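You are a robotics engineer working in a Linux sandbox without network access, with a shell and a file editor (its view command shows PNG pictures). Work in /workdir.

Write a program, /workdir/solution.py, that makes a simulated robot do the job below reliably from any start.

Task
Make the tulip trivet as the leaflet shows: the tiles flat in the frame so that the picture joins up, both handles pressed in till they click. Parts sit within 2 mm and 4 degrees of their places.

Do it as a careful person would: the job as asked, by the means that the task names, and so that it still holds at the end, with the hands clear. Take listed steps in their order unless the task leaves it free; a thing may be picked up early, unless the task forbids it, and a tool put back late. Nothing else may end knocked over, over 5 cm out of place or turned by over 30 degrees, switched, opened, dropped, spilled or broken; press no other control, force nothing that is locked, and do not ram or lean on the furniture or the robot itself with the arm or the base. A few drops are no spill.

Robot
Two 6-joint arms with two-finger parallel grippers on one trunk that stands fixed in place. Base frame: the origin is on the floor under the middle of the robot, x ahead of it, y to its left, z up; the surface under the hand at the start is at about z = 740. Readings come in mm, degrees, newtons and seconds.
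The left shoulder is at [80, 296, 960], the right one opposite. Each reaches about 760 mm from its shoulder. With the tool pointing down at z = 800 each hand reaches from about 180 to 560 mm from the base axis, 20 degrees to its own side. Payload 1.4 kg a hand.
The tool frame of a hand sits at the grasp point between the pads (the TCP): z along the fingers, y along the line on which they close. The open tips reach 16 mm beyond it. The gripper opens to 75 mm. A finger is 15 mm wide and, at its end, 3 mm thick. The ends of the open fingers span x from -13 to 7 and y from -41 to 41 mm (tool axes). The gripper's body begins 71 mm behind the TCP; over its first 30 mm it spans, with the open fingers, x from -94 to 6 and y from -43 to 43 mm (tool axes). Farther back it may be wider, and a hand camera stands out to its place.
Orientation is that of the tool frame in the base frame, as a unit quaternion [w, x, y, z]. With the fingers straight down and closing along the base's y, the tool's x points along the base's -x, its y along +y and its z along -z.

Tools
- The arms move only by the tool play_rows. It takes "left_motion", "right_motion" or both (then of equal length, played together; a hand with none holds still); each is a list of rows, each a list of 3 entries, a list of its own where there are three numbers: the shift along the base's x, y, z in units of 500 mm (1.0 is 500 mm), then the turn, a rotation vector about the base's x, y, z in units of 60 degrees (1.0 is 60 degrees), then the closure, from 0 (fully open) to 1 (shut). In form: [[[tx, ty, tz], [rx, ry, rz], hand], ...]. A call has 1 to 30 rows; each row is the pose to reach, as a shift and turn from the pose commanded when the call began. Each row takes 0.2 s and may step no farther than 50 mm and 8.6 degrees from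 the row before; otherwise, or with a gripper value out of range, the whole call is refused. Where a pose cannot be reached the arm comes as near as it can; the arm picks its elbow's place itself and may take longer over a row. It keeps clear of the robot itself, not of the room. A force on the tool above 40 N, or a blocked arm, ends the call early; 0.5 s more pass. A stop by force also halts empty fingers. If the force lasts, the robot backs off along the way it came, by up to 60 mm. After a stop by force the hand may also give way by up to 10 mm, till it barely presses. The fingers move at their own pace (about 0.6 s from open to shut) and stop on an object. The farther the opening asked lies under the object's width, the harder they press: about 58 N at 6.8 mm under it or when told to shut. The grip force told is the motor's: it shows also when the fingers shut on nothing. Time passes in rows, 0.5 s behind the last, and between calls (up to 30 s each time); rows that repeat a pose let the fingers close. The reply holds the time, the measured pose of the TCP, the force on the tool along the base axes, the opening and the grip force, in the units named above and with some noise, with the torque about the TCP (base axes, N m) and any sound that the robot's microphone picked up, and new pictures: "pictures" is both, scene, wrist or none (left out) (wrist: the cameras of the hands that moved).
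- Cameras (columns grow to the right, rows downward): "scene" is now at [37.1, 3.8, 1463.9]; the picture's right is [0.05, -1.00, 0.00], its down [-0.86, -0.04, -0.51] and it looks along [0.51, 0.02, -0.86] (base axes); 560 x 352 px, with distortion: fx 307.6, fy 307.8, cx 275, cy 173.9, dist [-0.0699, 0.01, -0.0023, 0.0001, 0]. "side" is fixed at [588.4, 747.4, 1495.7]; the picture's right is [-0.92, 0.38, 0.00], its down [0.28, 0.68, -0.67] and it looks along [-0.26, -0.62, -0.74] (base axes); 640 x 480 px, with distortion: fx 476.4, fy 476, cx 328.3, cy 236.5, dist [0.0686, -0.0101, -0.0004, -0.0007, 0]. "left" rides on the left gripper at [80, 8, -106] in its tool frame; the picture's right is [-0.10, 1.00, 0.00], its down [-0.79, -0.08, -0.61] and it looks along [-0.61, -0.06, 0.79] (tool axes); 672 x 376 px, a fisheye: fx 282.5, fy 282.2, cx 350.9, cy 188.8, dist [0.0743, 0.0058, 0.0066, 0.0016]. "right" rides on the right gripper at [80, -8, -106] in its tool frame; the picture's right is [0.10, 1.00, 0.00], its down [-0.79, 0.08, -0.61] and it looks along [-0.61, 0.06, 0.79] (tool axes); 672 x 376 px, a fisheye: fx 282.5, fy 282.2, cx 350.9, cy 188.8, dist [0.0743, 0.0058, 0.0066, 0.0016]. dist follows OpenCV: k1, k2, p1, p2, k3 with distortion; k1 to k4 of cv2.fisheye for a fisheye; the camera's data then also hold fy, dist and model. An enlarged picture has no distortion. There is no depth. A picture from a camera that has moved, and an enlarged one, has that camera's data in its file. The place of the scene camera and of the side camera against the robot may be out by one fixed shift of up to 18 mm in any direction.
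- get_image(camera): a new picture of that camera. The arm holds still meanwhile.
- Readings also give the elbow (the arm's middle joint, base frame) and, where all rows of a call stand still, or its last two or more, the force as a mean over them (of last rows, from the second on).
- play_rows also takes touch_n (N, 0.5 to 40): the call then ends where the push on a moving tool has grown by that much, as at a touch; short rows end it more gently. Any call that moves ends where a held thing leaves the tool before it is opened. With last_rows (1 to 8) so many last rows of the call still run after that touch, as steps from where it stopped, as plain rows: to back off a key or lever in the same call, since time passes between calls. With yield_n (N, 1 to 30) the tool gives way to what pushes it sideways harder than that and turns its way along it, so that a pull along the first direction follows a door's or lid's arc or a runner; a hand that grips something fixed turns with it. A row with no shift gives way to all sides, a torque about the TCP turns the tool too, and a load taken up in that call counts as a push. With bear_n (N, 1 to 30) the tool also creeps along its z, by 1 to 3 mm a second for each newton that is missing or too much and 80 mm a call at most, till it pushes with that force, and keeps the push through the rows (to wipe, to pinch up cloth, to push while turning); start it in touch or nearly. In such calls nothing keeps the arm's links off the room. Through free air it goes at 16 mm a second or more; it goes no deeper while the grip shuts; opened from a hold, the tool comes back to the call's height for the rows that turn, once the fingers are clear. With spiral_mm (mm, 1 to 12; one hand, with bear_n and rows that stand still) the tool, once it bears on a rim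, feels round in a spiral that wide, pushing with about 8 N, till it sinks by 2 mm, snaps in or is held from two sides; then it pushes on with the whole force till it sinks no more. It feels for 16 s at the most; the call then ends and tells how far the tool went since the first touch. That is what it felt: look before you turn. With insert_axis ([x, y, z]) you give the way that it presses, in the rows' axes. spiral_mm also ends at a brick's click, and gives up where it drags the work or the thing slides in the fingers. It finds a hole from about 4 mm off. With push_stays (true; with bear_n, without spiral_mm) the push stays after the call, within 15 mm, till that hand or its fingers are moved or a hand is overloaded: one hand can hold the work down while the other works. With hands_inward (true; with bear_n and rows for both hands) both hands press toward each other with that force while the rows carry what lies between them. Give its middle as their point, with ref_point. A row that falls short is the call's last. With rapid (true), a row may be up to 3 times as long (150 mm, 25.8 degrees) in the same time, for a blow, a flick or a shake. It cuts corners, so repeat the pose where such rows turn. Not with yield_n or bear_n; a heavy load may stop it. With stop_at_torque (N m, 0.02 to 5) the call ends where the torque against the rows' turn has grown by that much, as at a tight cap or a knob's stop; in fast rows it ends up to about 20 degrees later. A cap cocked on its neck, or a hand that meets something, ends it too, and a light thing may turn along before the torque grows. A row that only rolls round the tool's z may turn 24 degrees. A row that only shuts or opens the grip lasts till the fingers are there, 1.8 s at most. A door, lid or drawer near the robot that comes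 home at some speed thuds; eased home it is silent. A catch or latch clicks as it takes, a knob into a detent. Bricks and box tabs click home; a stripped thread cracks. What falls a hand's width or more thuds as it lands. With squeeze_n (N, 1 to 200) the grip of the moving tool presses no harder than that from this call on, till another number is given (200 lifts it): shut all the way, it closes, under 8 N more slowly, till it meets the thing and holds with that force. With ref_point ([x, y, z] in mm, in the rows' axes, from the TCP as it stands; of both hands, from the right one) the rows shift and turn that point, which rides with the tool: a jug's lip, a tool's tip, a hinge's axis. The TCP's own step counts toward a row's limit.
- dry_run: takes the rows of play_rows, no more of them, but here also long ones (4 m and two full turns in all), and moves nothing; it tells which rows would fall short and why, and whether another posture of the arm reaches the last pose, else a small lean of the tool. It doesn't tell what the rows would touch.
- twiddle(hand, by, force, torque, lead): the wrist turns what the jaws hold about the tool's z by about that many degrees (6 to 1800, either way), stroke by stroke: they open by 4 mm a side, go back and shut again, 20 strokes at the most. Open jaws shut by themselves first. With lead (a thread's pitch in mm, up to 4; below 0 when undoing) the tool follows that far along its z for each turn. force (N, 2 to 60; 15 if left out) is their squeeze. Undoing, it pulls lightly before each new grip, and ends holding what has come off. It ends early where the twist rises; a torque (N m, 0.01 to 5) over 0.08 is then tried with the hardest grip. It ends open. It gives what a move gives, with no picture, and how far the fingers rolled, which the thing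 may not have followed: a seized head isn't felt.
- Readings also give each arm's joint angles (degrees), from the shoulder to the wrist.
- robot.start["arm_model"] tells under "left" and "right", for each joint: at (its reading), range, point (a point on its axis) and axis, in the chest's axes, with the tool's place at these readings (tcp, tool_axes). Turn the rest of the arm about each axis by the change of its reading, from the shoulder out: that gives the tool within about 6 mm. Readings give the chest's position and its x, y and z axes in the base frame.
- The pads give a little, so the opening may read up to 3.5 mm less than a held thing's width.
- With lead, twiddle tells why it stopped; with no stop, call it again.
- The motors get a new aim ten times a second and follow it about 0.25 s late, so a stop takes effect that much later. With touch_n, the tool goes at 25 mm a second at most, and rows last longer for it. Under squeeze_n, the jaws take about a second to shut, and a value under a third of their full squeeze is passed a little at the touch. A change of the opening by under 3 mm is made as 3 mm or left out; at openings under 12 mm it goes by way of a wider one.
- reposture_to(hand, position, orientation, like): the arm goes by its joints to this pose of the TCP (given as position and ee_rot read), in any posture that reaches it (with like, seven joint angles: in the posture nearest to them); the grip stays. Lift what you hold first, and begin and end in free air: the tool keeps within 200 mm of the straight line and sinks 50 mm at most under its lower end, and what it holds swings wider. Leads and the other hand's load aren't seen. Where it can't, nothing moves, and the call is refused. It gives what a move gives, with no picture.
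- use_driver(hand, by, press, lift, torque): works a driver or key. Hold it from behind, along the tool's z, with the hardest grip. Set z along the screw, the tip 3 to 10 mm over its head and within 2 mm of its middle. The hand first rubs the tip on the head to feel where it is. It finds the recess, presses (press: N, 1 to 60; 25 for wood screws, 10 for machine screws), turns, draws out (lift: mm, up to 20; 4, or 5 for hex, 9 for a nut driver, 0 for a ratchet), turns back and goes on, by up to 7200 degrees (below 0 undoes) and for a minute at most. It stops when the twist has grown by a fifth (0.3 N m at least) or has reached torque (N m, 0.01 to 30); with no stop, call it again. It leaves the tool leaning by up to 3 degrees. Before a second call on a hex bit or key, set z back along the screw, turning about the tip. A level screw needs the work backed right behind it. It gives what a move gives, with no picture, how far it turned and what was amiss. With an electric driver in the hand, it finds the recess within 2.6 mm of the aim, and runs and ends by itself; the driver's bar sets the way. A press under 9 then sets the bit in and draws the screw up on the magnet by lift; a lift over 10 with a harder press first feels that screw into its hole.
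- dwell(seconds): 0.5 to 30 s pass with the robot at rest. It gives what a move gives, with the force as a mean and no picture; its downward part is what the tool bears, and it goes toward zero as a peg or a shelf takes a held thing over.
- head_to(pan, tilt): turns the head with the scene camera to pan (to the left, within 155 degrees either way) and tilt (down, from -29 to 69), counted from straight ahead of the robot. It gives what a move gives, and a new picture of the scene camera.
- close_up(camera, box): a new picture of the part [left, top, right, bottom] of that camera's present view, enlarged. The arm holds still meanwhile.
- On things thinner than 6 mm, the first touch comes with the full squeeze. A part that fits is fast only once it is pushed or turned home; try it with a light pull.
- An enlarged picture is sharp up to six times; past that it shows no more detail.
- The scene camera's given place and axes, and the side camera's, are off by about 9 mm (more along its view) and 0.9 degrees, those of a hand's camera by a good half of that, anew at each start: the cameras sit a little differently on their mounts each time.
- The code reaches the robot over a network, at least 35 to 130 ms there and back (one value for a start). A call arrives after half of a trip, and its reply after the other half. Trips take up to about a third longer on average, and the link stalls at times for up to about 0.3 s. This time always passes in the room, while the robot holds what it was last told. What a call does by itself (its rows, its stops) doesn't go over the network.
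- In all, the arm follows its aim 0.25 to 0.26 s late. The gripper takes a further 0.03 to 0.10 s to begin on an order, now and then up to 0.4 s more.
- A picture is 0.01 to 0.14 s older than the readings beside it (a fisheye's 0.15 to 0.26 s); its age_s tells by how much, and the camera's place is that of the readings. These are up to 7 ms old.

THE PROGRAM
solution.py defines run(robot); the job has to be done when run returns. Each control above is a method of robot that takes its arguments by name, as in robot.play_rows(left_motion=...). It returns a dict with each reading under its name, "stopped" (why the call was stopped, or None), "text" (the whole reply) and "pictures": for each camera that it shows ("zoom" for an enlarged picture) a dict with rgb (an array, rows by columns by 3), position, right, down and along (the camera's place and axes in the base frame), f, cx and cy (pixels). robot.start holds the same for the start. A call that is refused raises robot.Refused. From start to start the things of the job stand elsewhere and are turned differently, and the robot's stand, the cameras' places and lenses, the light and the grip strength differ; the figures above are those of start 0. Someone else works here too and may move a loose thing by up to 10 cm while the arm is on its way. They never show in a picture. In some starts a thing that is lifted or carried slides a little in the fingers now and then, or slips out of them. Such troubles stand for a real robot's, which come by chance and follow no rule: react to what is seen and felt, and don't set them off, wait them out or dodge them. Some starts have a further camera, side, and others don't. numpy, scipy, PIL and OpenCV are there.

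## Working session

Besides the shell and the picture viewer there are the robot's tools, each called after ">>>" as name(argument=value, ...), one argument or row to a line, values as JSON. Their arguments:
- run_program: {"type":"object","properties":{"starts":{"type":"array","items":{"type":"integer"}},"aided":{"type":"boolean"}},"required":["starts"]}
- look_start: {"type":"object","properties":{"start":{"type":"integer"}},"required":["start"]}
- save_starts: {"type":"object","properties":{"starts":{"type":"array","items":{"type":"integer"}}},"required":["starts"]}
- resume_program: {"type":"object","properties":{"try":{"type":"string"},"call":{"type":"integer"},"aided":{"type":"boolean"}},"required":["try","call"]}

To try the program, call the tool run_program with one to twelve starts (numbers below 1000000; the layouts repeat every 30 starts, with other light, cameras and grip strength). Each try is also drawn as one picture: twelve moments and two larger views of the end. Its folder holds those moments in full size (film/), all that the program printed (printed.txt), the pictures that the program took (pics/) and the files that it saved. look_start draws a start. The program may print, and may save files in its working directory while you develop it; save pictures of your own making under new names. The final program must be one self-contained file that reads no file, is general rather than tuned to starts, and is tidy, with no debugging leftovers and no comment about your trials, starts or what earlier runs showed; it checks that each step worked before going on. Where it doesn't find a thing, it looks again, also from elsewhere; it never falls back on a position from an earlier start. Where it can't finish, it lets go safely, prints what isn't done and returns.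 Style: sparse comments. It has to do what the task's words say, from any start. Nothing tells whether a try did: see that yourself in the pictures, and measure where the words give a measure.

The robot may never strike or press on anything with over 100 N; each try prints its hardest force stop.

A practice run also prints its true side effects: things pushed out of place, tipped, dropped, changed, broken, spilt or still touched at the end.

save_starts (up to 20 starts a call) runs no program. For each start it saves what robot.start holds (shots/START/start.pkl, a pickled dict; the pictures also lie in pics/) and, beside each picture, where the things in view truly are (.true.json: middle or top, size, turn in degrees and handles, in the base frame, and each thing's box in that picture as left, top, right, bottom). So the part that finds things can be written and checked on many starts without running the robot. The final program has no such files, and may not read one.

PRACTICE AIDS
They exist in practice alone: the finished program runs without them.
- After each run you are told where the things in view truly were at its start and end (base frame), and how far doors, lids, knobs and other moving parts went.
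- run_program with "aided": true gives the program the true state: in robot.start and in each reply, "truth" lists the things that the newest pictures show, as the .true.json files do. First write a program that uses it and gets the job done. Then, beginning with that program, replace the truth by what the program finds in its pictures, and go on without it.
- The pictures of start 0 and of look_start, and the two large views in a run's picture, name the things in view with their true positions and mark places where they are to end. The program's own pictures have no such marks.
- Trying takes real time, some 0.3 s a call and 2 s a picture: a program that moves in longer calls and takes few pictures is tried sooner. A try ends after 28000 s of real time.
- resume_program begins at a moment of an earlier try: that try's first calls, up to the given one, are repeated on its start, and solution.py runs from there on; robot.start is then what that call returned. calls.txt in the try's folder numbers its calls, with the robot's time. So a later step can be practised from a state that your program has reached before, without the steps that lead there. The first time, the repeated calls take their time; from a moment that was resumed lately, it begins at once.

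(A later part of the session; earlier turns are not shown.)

View /workdir/v/a.png

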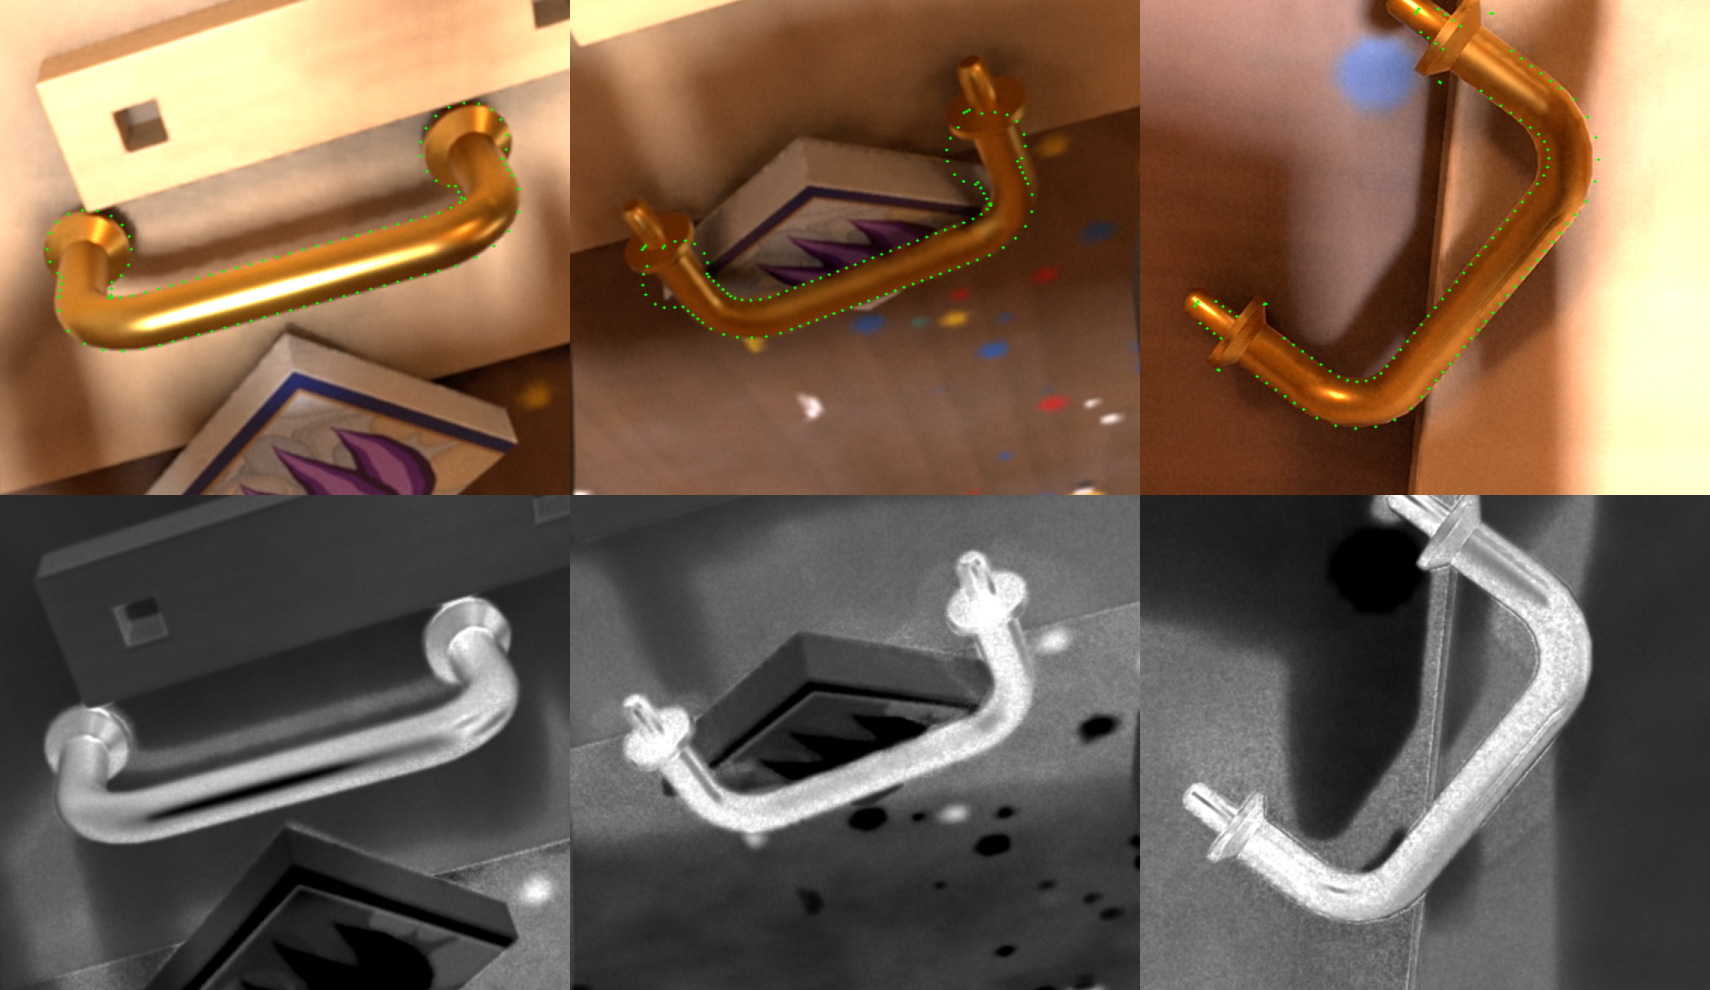

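```bash
cd /workdir && ls && wc -l src/*.py && cat mk.sh && cat src/base.py src/view.py src/edges.py
```

```text
__pycache__
dev.py
finger.pkl
kin0.py
mk.sh
mkpic.py
mont.py
pics
runs
shots
solution.py
src
start0
t_col.py
t_dim.py
t_em.py
t_f0.py
t_f1.py
t_f2.py
t_f3.py
t_fr.py
t_fr2.py
t_geo.py
t_h0.py
t_kin.py
t_kp.py
t_mv.py
t_pc.py
t_pk.py
t_rep.py
t_tile.py
t_tmpl.py
t_wr.py
tab.py
tmpl0.pkl
v
wr.pkl
  125 src/base.py
   27 src/e1.py
   34 src/e2.py
   38 src/e3.py
   17 src/e4.py
   30 src/e5.py
   16 src/e6.py
   31 src/e7.py
   95 src/edges.py
   33 src/explore_lib.py
   76 src/gripper.py
  109 src/handle.py
  122 src/kit.py
   83 src/motion.py
   80 src/picture.py
  163 src/tile.py
   75 src/view.py
   37 src/x_lib.py
 1191 total
#!/bin/bash
cd /workdir; for f in "$@"; do cat src/$f.py; done > solution.py; python3 -m py_compile solution.py
import base64
import numpy as np
import cv2
from scipy.spatial.transform import Rotation
from scipy.optimize import least_squares

HANDS = ('left', 'right')
UP = np.array([0.0, 0.0, 1.0])
DOWN = np.diag([-1.0, 1.0, -1.0])


# ---------------------------------------------------------------- geometry

def unit(v):
    v = np.asarray(v, float)
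    return v / np.linalg.norm(v, axis=-1, keepdims=True)


def rot(vec):
    """Rotation matrix of a rotation vector in degrees."""
    return cv2.Rodrigues(np.radians(np.asarray(vec, float)))[0]


def rotvec(R):
    return np.degrees(Rotation.from_matrix(R[:3, :3]).as_rotvec())


def rx(a):
    return rot([a, 0, 0])


def ry(a):
    return rot([0, a, 0])


def rz(a):
    return rot([0, 0, a])


def pose(R=None, p=(0, 0, 0)):
    T = np.eye(4)
    if R is not None:
        T[:3, :3] = R
    T[:3, 3] = p
    return T


def inv(T):
    return pose(T[:3, :3].T, -T[:3, :3].T @ T[:3, 3])


def apply(T, pts):
    return np.asarray(pts, float) @ T[:3, :3].T + T[:3, 3]


def shifted(T, d):
    return pose(T[:3, :3], T[:3, 3] + np.asarray(d, float))


def nudged(T, x):
    """T shifted by x[:3] and turned by x[3:] about its own origin, in outer axes."""
    return pose(rot(x[3:6]) @ T[:3, :3], T[:3, 3] + x[:3])


def gap(A, B):
    """Shift and turn that lead from pose A to pose B."""
    return B[:3, 3] - A[:3, 3], rotvec(B[:3, :3] @ A[:3, :3].T)


def wrap(a):
    return (a + 180.0) % 360.0 - 180.0


def yaw_of(T):
    return np.degrees(np.arctan2(T[1, 0] - T[0, 1], T[0, 0] + T[1, 1]))


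def tilt_of(T):
    return np.degrees(np.arccos(np.clip(T[2, 2], -1, 1)))


# ---------------------------------------------------------------- kinematics

UPPER_ARM, FOREARM, FOREARM_BEND = 264.0, np.hypot(245.0, 60.0), np.degrees(np.arctan2(60.0, 245.0))
WRIST_LINK, WRIST_POINT = 74.0, np.array([-44.0, 0.0, -166.3])
JOINT_LOW = np.array([-140.0, -88.0, 2.0, -88.0, -88.0, -118.0])
JOINT_HIGH = np.array([140.0, 118.0, 175.0, 88.0, 88.0, 118.0])


def shoulder(hand):
    return np.array([60.0, 300.0 if hand == 'left' else -300.0, 960.0])


def arm_joints(hand, T):
    """Swing, shoulder, elbow, wrist pitch, wrist yaw and roll for a tool pose; None beyond reach."""
    w = apply(T, WRIST_POINT) - shoulder(hand)
    swing = np.degrees(np.arctan2(w[1], w[0]))
    R = rz(-swing) @ T[:3, :3]
    side = np.degrees(np.arcsin(np.clip(R[1, 2], -1, 1)))
    lean = np.arctan2(R[0, 2], -R[2, 2])
    r = np.hypot(w[0], w[1]) - 20.0 - WRIST_LINK * np.sin(lean)
    z = w[2] + WRIST_LINK * np.cos(lean)
    d = np.hypot(r, z)
    if not abs(UPPER_ARM - FOREARM) + 1 < d < UPPER_ARM + FOREARM:
        return None
    inner = np.degrees(np.arccos((UPPER_ARM ** 2 + FOREARM ** 2 - d * d) / (2 * UPPER_ARM * FOREARM)))
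    q2 = np.degrees(np.arctan2(r, z) - np.arccos((UPPER_ARM ** 2 + d * d - FOREARM ** 2) / (2 * UPPER_ARM * d)))
    q3 = 180.0 + FOREARM_BEND - inner
    q4 = 180.0 - np.degrees(lean) - q2 - q3
    M = (ry(-np.degrees(lean)) @ rx(side)).T @ R @ DOWN.T
    return np.array([swing, q2, q3, q4, side, np.degrees(np.arctan2(M[1, 0], M[0, 0]))])


def arm_pose(hand, q):
    lean = 180.0 - q[1] - q[2] - q[3]
    a, b, c = np.radians([q[1], q[1] + q[2] - FOREARM_BEND, lean])
    r = 20.0 + UPPER_ARM * np.sin(a) + FOREARM * np.sin(b) + WRIST_LINK * np.sin(c)
    z = UPPER_ARM * np.cos(a) + FOREARM * np.cos(b) - WRIST_LINK * np.cos(c)
    R = rz(q[0]) @ ry(-lean) @ rx(q[4]) @ rz(q[5]) @ DOWN
    return pose(R, shoulder(hand) + rz(q[0]) @ [r, 0.0, z] - R @ WRIST_POINT)


def read_pose(reply, hand):
    w, x, y, z = reply[hand + '_ee_rot']
    return pose(Rotation.from_quat([x, y, z, w]).as_matrix(), reply[hand + '_position'])


# ---------------------------------------------------------------- pictures

class View:
    """A picture with its lens; T is the camera's pose (x right, y down, z along)."""

    def __init__(self, pic, T=None):
        self.rgb = np.asarray(pic['rgb'], np.float32)
        self.h, self.w = self.rgb.shape[:2]
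        self.f = np.array([pic['f'], pic.get('fy', pic['f'])])
        self.c = np.array([pic['cx'], pic['cy']])
        self.dist = pic.get('dist')
        self.fisheye = pic.get('model') == 'fisheye'
        u, _, vt = np.linalg.svd(np.array([pic['right'], pic['down'], pic['along']]).T)
        self.given = pose(u @ vt, pic['position'])
        self.T = self.given if T is None else T
        self.mask = None
        self._blurred = {}

    def pixels(self, P):
        """Pixels of points given in the camera's axes."""
        P = np.asarray(P, float)
        if self.fisheye:
            r = np.maximum(np.hypot(P[..., 0], P[..., 1]), 1e-9)
            t = np.minimum(np.arctan2(r, P[..., 2]), 1.6)
            k, s = self.dist, t * t
            xy = P[..., :2] * (t * (1 + s * (k[0] + s * (k[1] + s * (k[2] + s * k[3])))) / r)[..., None]
        else:
            xy = P[..., :2] / np.maximum(P[..., 2:], 1e-3)
            if self.dist is not None:
                k1, k2, p1, p2, k3 = self.dist
                x, y = xy[..., 0], xy[..., 1]
                s = np.minimum(x * x + y * y, 3.0)
                g = 1 + s * (k1 + s * (k2 + s * k3))
                xy = np.stack([x * g + 2 * p1 * x * y + p2 * (s + 2 * x * x),
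                               y * g + p1 * (s + 2 * y * y) + 2 * p2 * x * y], -1)
        return xy * self.f + self.c - 0.5

    def project(self, pts, T=None):
        M = inv(self.T) if T is None else inv(self.T) @ T
        return self.pixels(apply(M, pts))

    def rays(self, uv):
        """Directions, in outer axes, of the rays through pixels."""
        uv = np.asarray(uv, float)
        xy = (uv + 0.5 - self.c) / self.f
        for _ in range(12):
            if self.fisheye:
                t = np.maximum(np.linalg.norm(xy, axis=-1, keepdims=True), 1e-9)
                d = np.concatenate([xy / t * np.sin(t), np.cos(t)], -1)
            else:
                d = np.concatenate([xy, np.ones_like(xy[..., :1])], -1)
            xy = xy + 0.7 * (uv - self.pixels(d)) / self.f
        return unit(d) @ self.T[:3, :3].T

    def on_level(self, uv, z):
        d = self.rays(uv)
        return self.T[:3, 3] + d * ((z - self.T[2, 3]) / d[..., 2:])

    def sees(self, uv, margin=2):
        ok = (uv[..., 0] > margin) & (uv[..., 0] < self.w - 1 - margin) & \
             (uv[..., 1] > margin) & (uv[..., 1] < self.h - 1 - margin)
        if self.mask is not None:
            ok &= self.mask[np.clip(uv[..., 1], 0, self.h - 1).astype(int), np.clip(uv[..., 0], 0, self.w - 1).astype(int)]
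        return ok

    def sample(self, uv, blur=0.0):
        blur = round(blur, 1)
        if blur not in self._blurred:
            self._blurred[blur] = cv2.GaussianBlur(self.rgb, (0, 0), blur) if blur else self.rgb
        m = np.asarray(uv, np.float32)
        grid = m if m.ndim == 3 else m.reshape(1, -1, 2)
        out = cv2.remap(self._blurred[blur], grid, None, cv2.INTER_LINEAR, borderMode=cv2.BORDER_REPLICATE)
        return out.reshape(m.shape[:-1] + (3,))


# ---------------------------------------------------------------- fitting models to edges

def brightness(rgb):
    return rgb @ np.array([0.3, 0.55, 0.15], np.float32) + 8.0


def paleness(rgb):
    """High on the board's yellow wood and low on the frame's red wood, in light and in shade."""
    return np.log(rgb + 8.0) @ np.array([-1.0, 2.0, -1.0], np.float32)


def find_edges(view, T, pts, dirs, outs, reach, slope, spread=2.0):
    """Looks across each model edge for the picture's edge.

    slope maps colour profiles (inside to outside) to an edge strength between their samples.
    Gives the pixels found, the normals and the strengths.
    """
    uv = view.project(pts, T)
    tan = view.project(pts + 0.3 * dirs, T) - uv
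    tan /= np.linalg.norm(tan, axis=1, keepdims=True) + 1e-9
    nor = np.stack([-tan[:, 1], tan[:, 0]], 1)
    nor *= np.where(((view.project(pts + 0.3 * outs, T) - uv) * nor).sum(1) < 0, -1, 1)[:, None]
    step = 0.5 if reach < 8 else 1.0
    s = np.arange(-reach - 2 * step, reach + 2.1 * step, step)
    grid = uv[:, None] + s[None, :, None] * nor[:, None]
    rgb = sum(view.sample(grid + t * spread * tan[:, None], 0.7 * step / 0.5) for t in (-1, -0.5, 0, 0.5, 1)) / 5
    g = slope(rgb) / step
    mid = (s[1:] + s[:-1]) / 2
    peak = (g[:, 1:-1] >= g[:, :-2]) & (g[:, 1:-1] >= g[:, 2:]) & view.sees(grid[:, 1:-2])
    k = np.argmax(np.where(peak, g[:, 1:-1], 0) * (1 - 0.5 * (mid[1:-1] / (reach + step)) ** 2), 1) + 1
    i = np.arange(len(pts))
    a, b, c = g[i, k - 1], g[i, k], g[i, k + 1]
    at = mid[k] + step * np.clip(0.5 * (a - c) / np.minimum(a - 2 * b + c, -1e-9), -0.5, 0.5)
    return uv + at[:, None] * nor, nor, np.where(peak[i, k - 1], np.maximum(b, 0), 0) * view.sees(uv)


def rising(rgb):
    light = brightness(rgb)
    if rgb.shape[1] > 22:
        return np.diff(np.log(light), axis=1)
    return np.diff(light, axis=1) / light.mean(1, keepdims=True)


def falling(rgb):
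    return -rising(rgb)


def changing(rgb):
    return np.linalg.norm(np.diff(rgb, axis=1), axis=2) / (1.7 * brightness(rgb).mean(1, keepdims=True))


def onto_board(rgb):
    tint = 3.0 * np.diff(cv2.GaussianBlur(paleness(rgb), (7, 1), 1.0), axis=1)
    return tint if rgb.shape[1] > 22 else np.sqrt(np.maximum(tint, 0) * changing(rgb))


def off_board(rgb):
    return np.sqrt(np.maximum(onto_board(rgb[:, ::-1])[:, ::-1] + 0.01, 0) * np.maximum(falling(rgb), 0))


def dark_line(rgb):
    light = np.log(brightness(rgb))
    light = (light[:, 1:] + light[:, :-1]) / 2
    hollow = cv2.morphologyEx(light, cv2.MORPH_BLACKHAT, np.ones((1, 11), np.uint8), borderType=cv2.BORDER_REPLICATE)
    return 0.4 * cv2.GaussianBlur(hollow, (7, 1), 1.2)


def settle(T, terms, sigma, prior=None, pivot=(0, 0, 0), rounds=4):
    """Robust pose that puts model points on the edges found.

    terms: (view, points, pixels, normals, weights); prior: (pose, mm, degrees).
    """
    P = pose(None, pivot)
    steps = np.diag([0.1] * 3 + [0.05] * 3)

    def misfit(M):
        return np.concatenate([((v.project(p, M) - uv) * n).sum(1) for v, p, uv, n, _ in terms])

    def moved(x):
        return nudged(T @ P, x) @ inv(P)

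    weight = np.concatenate([t[4] for t in terms])
    for k in range(rounds):
        r = misfit(T)
        J = np.stack([(misfit(moved(d)) - r) / d.sum() for d in steps], 1)
        s = sigma * (2.0 if k == 0 else 1.0)
        w = weight / (1 + (r / s) ** 2) ** 2 / s ** 2
        H, g = J.T @ (J * w[:, None]) + 1e-3 * np.eye(6), J.T @ (w * r)
        if prior is not None:
            stiff = 1 / np.concatenate([np.broadcast_to(prior[1], 3), np.broadcast_to(prior[2], 3)]) ** 2
            H, g = H + np.diag(stiff), g + stiff * np.concatenate(gap(prior[0] @ P, T @ P))
        T = moved(-np.linalg.solve(H, g))
    return T, misfit(T), H
```

```bash
cd /workdir && cat src/kit.py src/tile.py && head -c 600 src/picture.py
```

```text
# ---------------------------------------------------------------- the kit: board and frame
# Kit axes: origin on the board under the frame's middle, x away from the robot, y to its left.

BOARD, BOARD_THICK = (100.0, 370.0), 13.0
FRAME, FRAME_TOP, POCKET_FLOOR, PITCH = (69.0, 127.0), 14.0, 9.0, 58.0
POCKET_HALF, WALL_TOP = 27.6, (27.8, 12.8)
HOLE_X, HOLE_Y = 32.0, 111.0
HOLDER, HOLDERS_AT, HOLDER_TOP = (45.0, 11.0), ((-50.0, 300.0), (-50.0, -305.0)), 12.0
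TABLE_Z = 740.0


def box_outline(half, eye, z, step, corner, facing, centre=(0, 0)):
    """Points, tangents and outward directions along those sides of a rectangle that face the eye, or away."""
    pts, dirs, outs = [np.zeros((0, 3))], [np.zeros((0, 3))], [np.zeros((0, 3))]
    for axis, sign in ((0, 1), (0, -1), (1, 1), (1, -1)):
        out, along = sign * np.eye(3)[axis], np.eye(3)[1 - axis]
        n = int(2 * (half[1 - axis] - corner) / step) + 1
        t = np.linspace(-1, 1, n) * (half[1 - axis] - corner)
        p = np.append(centre, z) + out * half[axis] + t[:, None] * along
        sight = eye - p[0]
        if facing in (None, sight @ out > 0.1 * sight[2]):
            if sight @ out < 0:
                p += 0.5 * (unit(out * sight[2] - UP * (sight @ out)) - out - UP)
            pts.append(p)
            dirs.append(np.tile(along, (n, 1)))
            outs.append(np.tile(out, (n, 1)))
    return np.concatenate(pts), np.concatenate(dirs), np.concatenate(outs)


def hole_outlines(eye):
    """The far rims of the four bores, where the countersink meets the dark."""
    pts, dirs, outs = [], [], []
    for x in (-HOLE_X, HOLE_X):
        for y in (-HOLE_Y, HOLE_Y):
            c = np.array([x, y, FRAME_TOP - 2.0])
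            sight = c - eye
            steep = np.hypot(*sight[:2]) < -0.9 * sight[2]
            a = np.arctan2(sight[1], sight[0]) + np.radians(np.arange(-180, 180, 30) if steep else np.arange(-75, 76, 30))
            out = np.stack([np.cos(a), np.sin(a), 0 * a], 1)
            pts.append(c + 2.5 * out)
            dirs.append(np.cross(UP, out))
            outs.append(out)
    return np.concatenate(pts), np.concatenate(dirs), np.concatenate(outs)


def wall_outlines(eye, focal, offset, z, inward):
    """A line along each pocket wall that faces the eye."""
    pts, dirs, outs = [np.zeros((0, 3))], [np.zeros((0, 3))], [np.zeros((0, 3))]
    for row in (-0.5, 0.5):
        for column in (-1, 0, 1):
            for out in np.array([[1.0, 0, 0], [-1, 0, 0], [0, 1, 0], [0, -1, 0]]):
                along = np.cross(UP, out)
                p = [row * PITCH, column * PITCH, z] + offset * out + np.arange(-21, 22, 6)[:, None] * along
                sight = p - eye
                p = p[4.0 * focal * (sight @ out) / (sight ** 2).sum(1) > 2.0]
                pts.append(p)
                dirs.append(np.tile(along, (len(p), 1)))
                outs.append(np.tile(-out if inward else out, (len(p), 1)))
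    return np.concatenate(pts), np.concatenate(dirs), np.concatenate(outs)


def kit_terms(view, K, reach):
    eye = apply(inv(K), view.T[:3, 3])
    parts = [(box_outline(FRAME, eye, FRAME_TOP - 1.0, 3.0, 21.0, False), onto_board, 1.0, 2.0),
             (box_outline(BOARD, eye, -0.5, 8.0, 4.0, None), off_board, 0.5, 2.0)]
    if reach > 3:
        parts.append((wall_outlines(eye, view.f[0], POCKET_HALF, POCKET_FLOOR + 2.3, True), dark_line, 1.0, 2.0))
    else:
        parts += [(box_outline(FRAME, eye, 0.0, 3.0, 21.0, True), rising, 0.5, 2.0),
                  (box_outline(np.subtract(FRAME, 0.45), eye, FRAME_TOP - 0.7, 3.0, 21.0, True), changing, 0.5, 2.0),
                  (wall_outlines(eye, view.f[0], POCKET_HALF, POCKET_FLOOR, True), rising, 0.6, 2.0),
                  (wall_outlines(eye, view.f[0], *WALL_TOP, False), rising, 0.6, 2.0),
                  (hole_outlines(eye), rising, 1.0, 0.3)]
    terms, count = [], 0.0
    for (pts, dirs, outs), slope, worth, spread in parts:
        seen = view.sees(view.project(pts, K), 4)
        if spread < 1:
            seen &= np.linalg.norm(pts - eye, axis=1) < 0.8 * view.f[0]
        if seen.any():
            uv, nor, strength = find_edges(view, K, pts[seen], dirs[seen], outs[seen], reach, slope, spread)
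            terms.append((view, pts[seen], uv, nor, worth * np.clip(strength / 0.06 - 0.3, 0, 1)))
            count += worth * seen.sum()
    return terms, count


def fit_kit(views, K, reaches, prior=None, pivot=(0, 0, 0)):
    """The kit's pose as the views show it, the share of its edges found, and the fit's stiffness."""
    for reach in reaches:
        found = [kit_terms(v, K, reach) for v in views]
        terms = [t for f in found for t in f[0]]
        if not terms:
            return K, 0.0, np.zeros((6, 6))
        K, misfit, H = settle(K, terms, max(0.5, reach / 3), prior, pivot)
    weight = np.concatenate([t[4] for t in terms])
    return K, (weight * (np.abs(misfit) < 1.0)).sum() / sum(f[1] for f in found), H


def top_view(view, T, xs, ys):
    """The plane z = 0 of T as seen from above, rows along xs and columns along ys."""
    grid = np.stack([*np.meshgrid(xs, ys, indexing='ij'), np.zeros((len(xs), len(ys)))], -1)
    uv = view.project(grid, T)
    return view.sample(uv), view.sees(uv)


def search_kit(view):
    """The kit's rough pose: a light board with a dark frame in its middle."""
    step = 4.0
    x, y = np.meshgrid(np.arange(-124, 125, step), np.arange(-392, 393, step), indexing='ij')
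    board = (np.abs(x) < BOARD[0]) & (np.abs(y) < BOARD[1])
    frame = (np.abs(x) < FRAME[0]) & (np.abs(y) < FRAME[1])
    pattern = (board & ~frame).astype(np.float32)
    xs, ys = np.arange(-380, 381, step), np.arange(-760, 761, step)
    best = (0.0, None)
    for yaw in range(-30, 31, 3):
        T = pose(rz(yaw), [480, 0, TABLE_Z + BOARD_THICK])
        match = cv2.matchTemplate(np.log(brightness(top_view(view, T, xs, ys)[0])), pattern, cv2.TM_CCOEFF_NORMED)
        _, score, _, (j, i) = cv2.minMaxLoc(match)
        if score > best[0]:
            best = (score, T @ pose(None, [xs[i] - x[0, 0], ys[j] - y[0, 0], 0]))
    return best[1]


# ---------------------------------------------------------------- seeing tiles
# Tile axes: origin in the middle of the painted face, x to the picture's top, y to its left.

TILES = ('yellow tulip', 'red tulip', 'purple tulip', 'two-leaf', 'stem', 'one-leaf')
TILE_HALF, TILE_THICK = 27.0, 10.0
CELL = {name: (1 - k // 3 * 2, 1 - k % 3) for k, name in enumerate(TILES)}
FACE_GRID = np.arange(26.5, -27, -1.0)
ARTWORK = cv2.imdecode(np.frombuffer(base64.b64decode(PICTURE), np.uint8), cv2.IMREAD_COLOR)[:, :, ::-1]
FACES = {name: np.log(ARTWORK[k // 3 * 54:k // 3 * 54 + 54, k % 3 * 54:k % 3 * 54 + 54].astype(np.float32) + 14)
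         for k, name in enumerate(TILES)}


def seat_of(name):
    """A tile's place in the kit's axes."""
    row, column = CELL[name]
    return pose(None, [row * PITCH / 2, column * PITCH, POCKET_FLOOR + TILE_THICK])


def detail(image, valid, fine, coarse):
    """Band-pass of the valid part of an image, which takes out light and shade."""
    v = valid.astype(np.float32)

    def smooth(s):
        return cv2.GaussianBlur(image * v[..., None], (0, 0), s, borderType=cv2.BORDER_CONSTANT) / \
            (cv2.GaussianBlur(v, (0, 0), s, borderType=cv2.BORDER_CONSTANT)[..., None] + 1e-4)
    return smooth(fine) - smooth(coarse)


def log_patch(view, T, xs, ys):
    grid = np.stack([*np.meshgrid(xs, ys, indexing='ij'), np.zeros((len(xs), len(ys)))], -1)
    uv = view.project(grid, T)
    scale = view.f[0] / np.linalg.norm(T[:3, 3] - view.T[:3, 3]) * abs(xs[1] - xs[0])
    rgb = view.sample(uv, round(0.35 * scale * 2) / 2 if scale > 1.5 else 0.0)
    seen = view.sees(uv)
    level = np.percentile(rgb[seen], 80) if seen.any() else 200.0
    return np.log(rgb + 0.07 * level + 1), seen, grid


def fit_tile(view, name, T, bands=((2.0, 9.0), (1.0, 5.0), (0.6, 3.0)), sure=(20.0, 20.0)):
    """Refines a tile's pose on its painted face; gives the pose and how alike the face looks."""
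    start, alike = T, 0.0
    inner = np.zeros((54, 54), bool)
    inner[1:-1, 1:-1] = True
    stiff = np.diag(1 / np.concatenate([np.broadcast_to(sure[0], 3), np.broadcast_to(sure[1], 3)]) ** 2)
    for fine, coarse in bands:
        for _ in range(8):
            patch, seen, grid = log_patch(view, T, FACE_GRID, FACE_GRID)
            valid = seen & inner
            eye = apply(inv(T), view.T[:3, 3])
            if valid.mean() < 0.35 or eye[2] < 0.12 * np.linalg.norm(eye):
                return T, 0.0
            got, want = detail(patch, valid, fine, coarse), detail(FACES[name], valid, fine, coarse)
            a, b = got[valid], want[valid]
            alike = float((a * b).sum() / np.sqrt((a * a).sum() * (b * b).sum() + 1e-9))
            gain = np.sqrt(cv2.GaussianBlur((want ** 2).sum(-1) * valid, (0, 0), 10) /
                           (cv2.GaussianBlur((got ** 2).sum(-1) * valid, (0, 0), 10) + 1e-9))
            got = got * gain[..., None]
            du, dv = (-g[valid] for g in np.gradient((got + want) / 2, axis=(0, 1)))
            p = grid[valid]
            moves = np.stack([np.tile(a, (len(p), 1)) for a in T[:3, :3]] +
                             [np.radians(np.cross(a, p)) for a in T[:3, :3]], 1)
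            sight = p - eye
            slide = moves[..., :2] - moves[..., 2:] * (sight[:, :2] / sight[:, 2:])[:, None]
            J = du[..., None] * slide[:, None, :, 0] + dv[..., None] * slide[:, None, :, 1]
            r = (got - want)[valid]
            size = np.linalg.norm(r, axis=1)
            noise = np.percentile(size, 75) + 0.01
            w = 1 / (1 + (size / (2 * noise)) ** 2) / (3 * noise) ** 2 / max(1.0, 2 * fine) ** 2
            Jw = (J * w[:, None, None]).reshape(-1, 6)
            x = -np.linalg.solve(Jw.T @ J.reshape(-1, 6) + stiff, Jw.T @ r.ravel() + stiff @ np.concatenate(gap(start, T)))
            T = nudged(T, x / max(1.0, np.abs(x).max() / 6))
            if np.abs(x).max() < 0.05 * fine:
                break
    return T, alike


def match_tile(view, names, T, radius, turns, leans):
    """Best rough (likeness, name, pose) among shifts, turns and leans about the pose T."""
    xs = np.arange(round(radius / 2) + 13, -round(radius / 2) - 14, -1) * 2.0
    full = np.ones((27, 27), bool)
    small = {n: detail(cv2.resize(FACES[n], (27, 27), interpolation=cv2.INTER_AREA), full, 0.9, 8.0) for n in names}
    quarters = range(4) if max(turns) - min(turns) > 60 else (0,)
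    best = (-1.0, None, T)
    for lean in leans:
        for turn in turns:
            M = pose(rot(lean) @ T[:3, :3] @ rz(turn), T[:3, 3])
            patch, seen, _ = log_patch(view, M, xs, xs)
            patch = detail(patch, seen, 0.9, 12.0) * seen[..., None]
            for n in names:
                for k in quarters:
                    match = cv2.matchTemplate(patch, np.ascontiguousarray(np.rot90(small[n], k)), cv2.TM_CCOEFF_NORMED)
                    _, score, _, (j, i) = cv2.minMaxLoc(np.nan_to_num(match))
                    if score > best[0]:
                        best = (score, n, M @ pose(rz(90 * k), [xs[i + 13], xs[j + 13], 0]))
    return best


LEVEL = [(0, 0, 0)]
LEANS = [(20 * np.cos(a), 20 * np.sin(a), 0) for a in np.arange(8) * np.pi / 4]
ALL_TURNS = range(0, 90, 10)


def identify_tile(view, names, point, radius=24):
    """(likeness, name, pose) of the tile near a point, whichever way it lies."""
    best = (0.0, None, None)
    for leans in (LEVEL, LEANS[::2], LEANS[1::2]):
        score, name, T = match_tile(view, names, pose(None, point), radius, ALL_TURNS, leans)
        if score > 0.25:
            T, alike = fit_tile(view, name, T, ((2.0, 9.0), (1.0, 5.0)), ((30.0, 30.0, 2.0), 12.0))
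            if alike > best[0] and tilt_of(T) < 50:
                best = (alike, name, T)
        if best[0] > 0.85:
            break
    return best


def peaks(score, count, spacing):
    top = (score == cv2.dilate(score, np.ones((spacing, spacing), np.uint8))) & (score > 0)
    at = np.argwhere(top)
    return at[np.argsort(-score[top])[:count]]


def table_map(views, z, step):
    """The table top from above, pieced together from the views."""
    xs, ys = np.arange(190, 760, step), np.arange(-700, 700, step)
    image, have = np.zeros((len(xs), len(ys), 3), np.float32), np.zeros((len(xs), len(ys)), bool)
    for v in sorted(views, key=lambda v: v.f[0]):
        rgb, seen = top_view(v, pose(None, [0, 0, z]), xs, ys)
        image[seen], have = rgb[seen], have | seen
    return image, have, xs, ys


def best_view(views, point, size=45.0):
    """The sharpest view that shows all round a point."""
    ring = point + size * np.array([[1, 1, 0], [1, -1, 0], [-1, 1, 0], [-1, -1, 0]])
    return max(views, key=lambda v: (v.sees(v.project(ring)).sum(), v.f[0]))


def find_tiles(views, names):
    """Poses of those of the named tiles that the views show."""
    z = TABLE_Z + BOARD_THICK + TILE_THICK - 2
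    image, have, xs, ys = table_map(views, z, 2.5)
    r, g, b = np.moveaxis(np.log(image + 0.25 * np.median(image[have]) + 1), -1, 0)
    light = cv2.GaussianBlur(g, (0, 0), 6) - np.median(g[have])
    tints = ((TILES[:1], np.minimum(r, g) - b), (TILES[1:2], r - np.maximum(g, b)),
             (TILES[2:3], np.minimum(r + 0.3, b) - g), (TILES[3:], g - np.maximum(r, b)))
    found = {}
    for group, tint in tints:
        group = [n for n in group if n in names]
        tint = np.clip(tint - np.median(tint[have]) - 0.1, 0, 0.5) * have
        score = cv2.GaussianBlur(tint, (0, 0), 3.5) * np.clip(light + 0.3, 0.05, 1.0)
        for i, j in peaks(score, 10 if group else 0, 15):
            point = np.array([xs[i], ys[j], z])
            if any(np.linalg.norm(T[:2, 3] - point[:2]) < 25 for _, T in found.values()):
                continue
            alike, name, T = identify_tile(best_view(views, point), group, point)
            if alike > max(0.62, found.get(name, (0,))[0]):
                found[name] = (alike, T)
            if all(found.get(n, (0,))[0] > 0.78 for n in group):
                break
    return {n: T for n, (_, T) in found.items()}


# The finished picture as the leaflet shows it from above: a JPEG with one pixel to the millimetre.
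PICTURE = """
/9j/4AAQSkZJRgABAQAAAQABAAD/2wBDAAkGBwgHBgkIBwgKCgkLDRYPDQwMDRsUFRAWIB0iIiAdHx8kKDQsJCYxJx8fLT0tMTU3Ojo6Iys/RD84QzQ5Oj
f/2wBDAQoKCg0MDRoPDxo3JR8lNzc3Nzc3Nzc3Nzc3Nzc3Nzc3Nzc3Nzc3Nzc3Nzc3Nzc3Nzc3Nzc3Nzc3Nzc3Nzc3Nzf/wAARCABsAKIDAREAAhEBAxEB
/8QAGwAAAgIDAQAAAAAAAAAAAAAABAUDBgACBwH/xABDEAABAwIDBAYHBQYFBQEAAAABAgMEABEFEiEGEzFBFCJRYXGBByNUkZOhsTJCUsHRFRczYuHwJD
RTcnMWNkOCkqL/xAAaAQADAQEBAQAAAAAAAAAAAAABAgMEAAUG/8QALBEAAgIBAwMDBAIDAQEAAAAAAAECAxESITEEQVETIlIFMmFxFCMkM0KBNP/aAAwD
AQACEQMR
```

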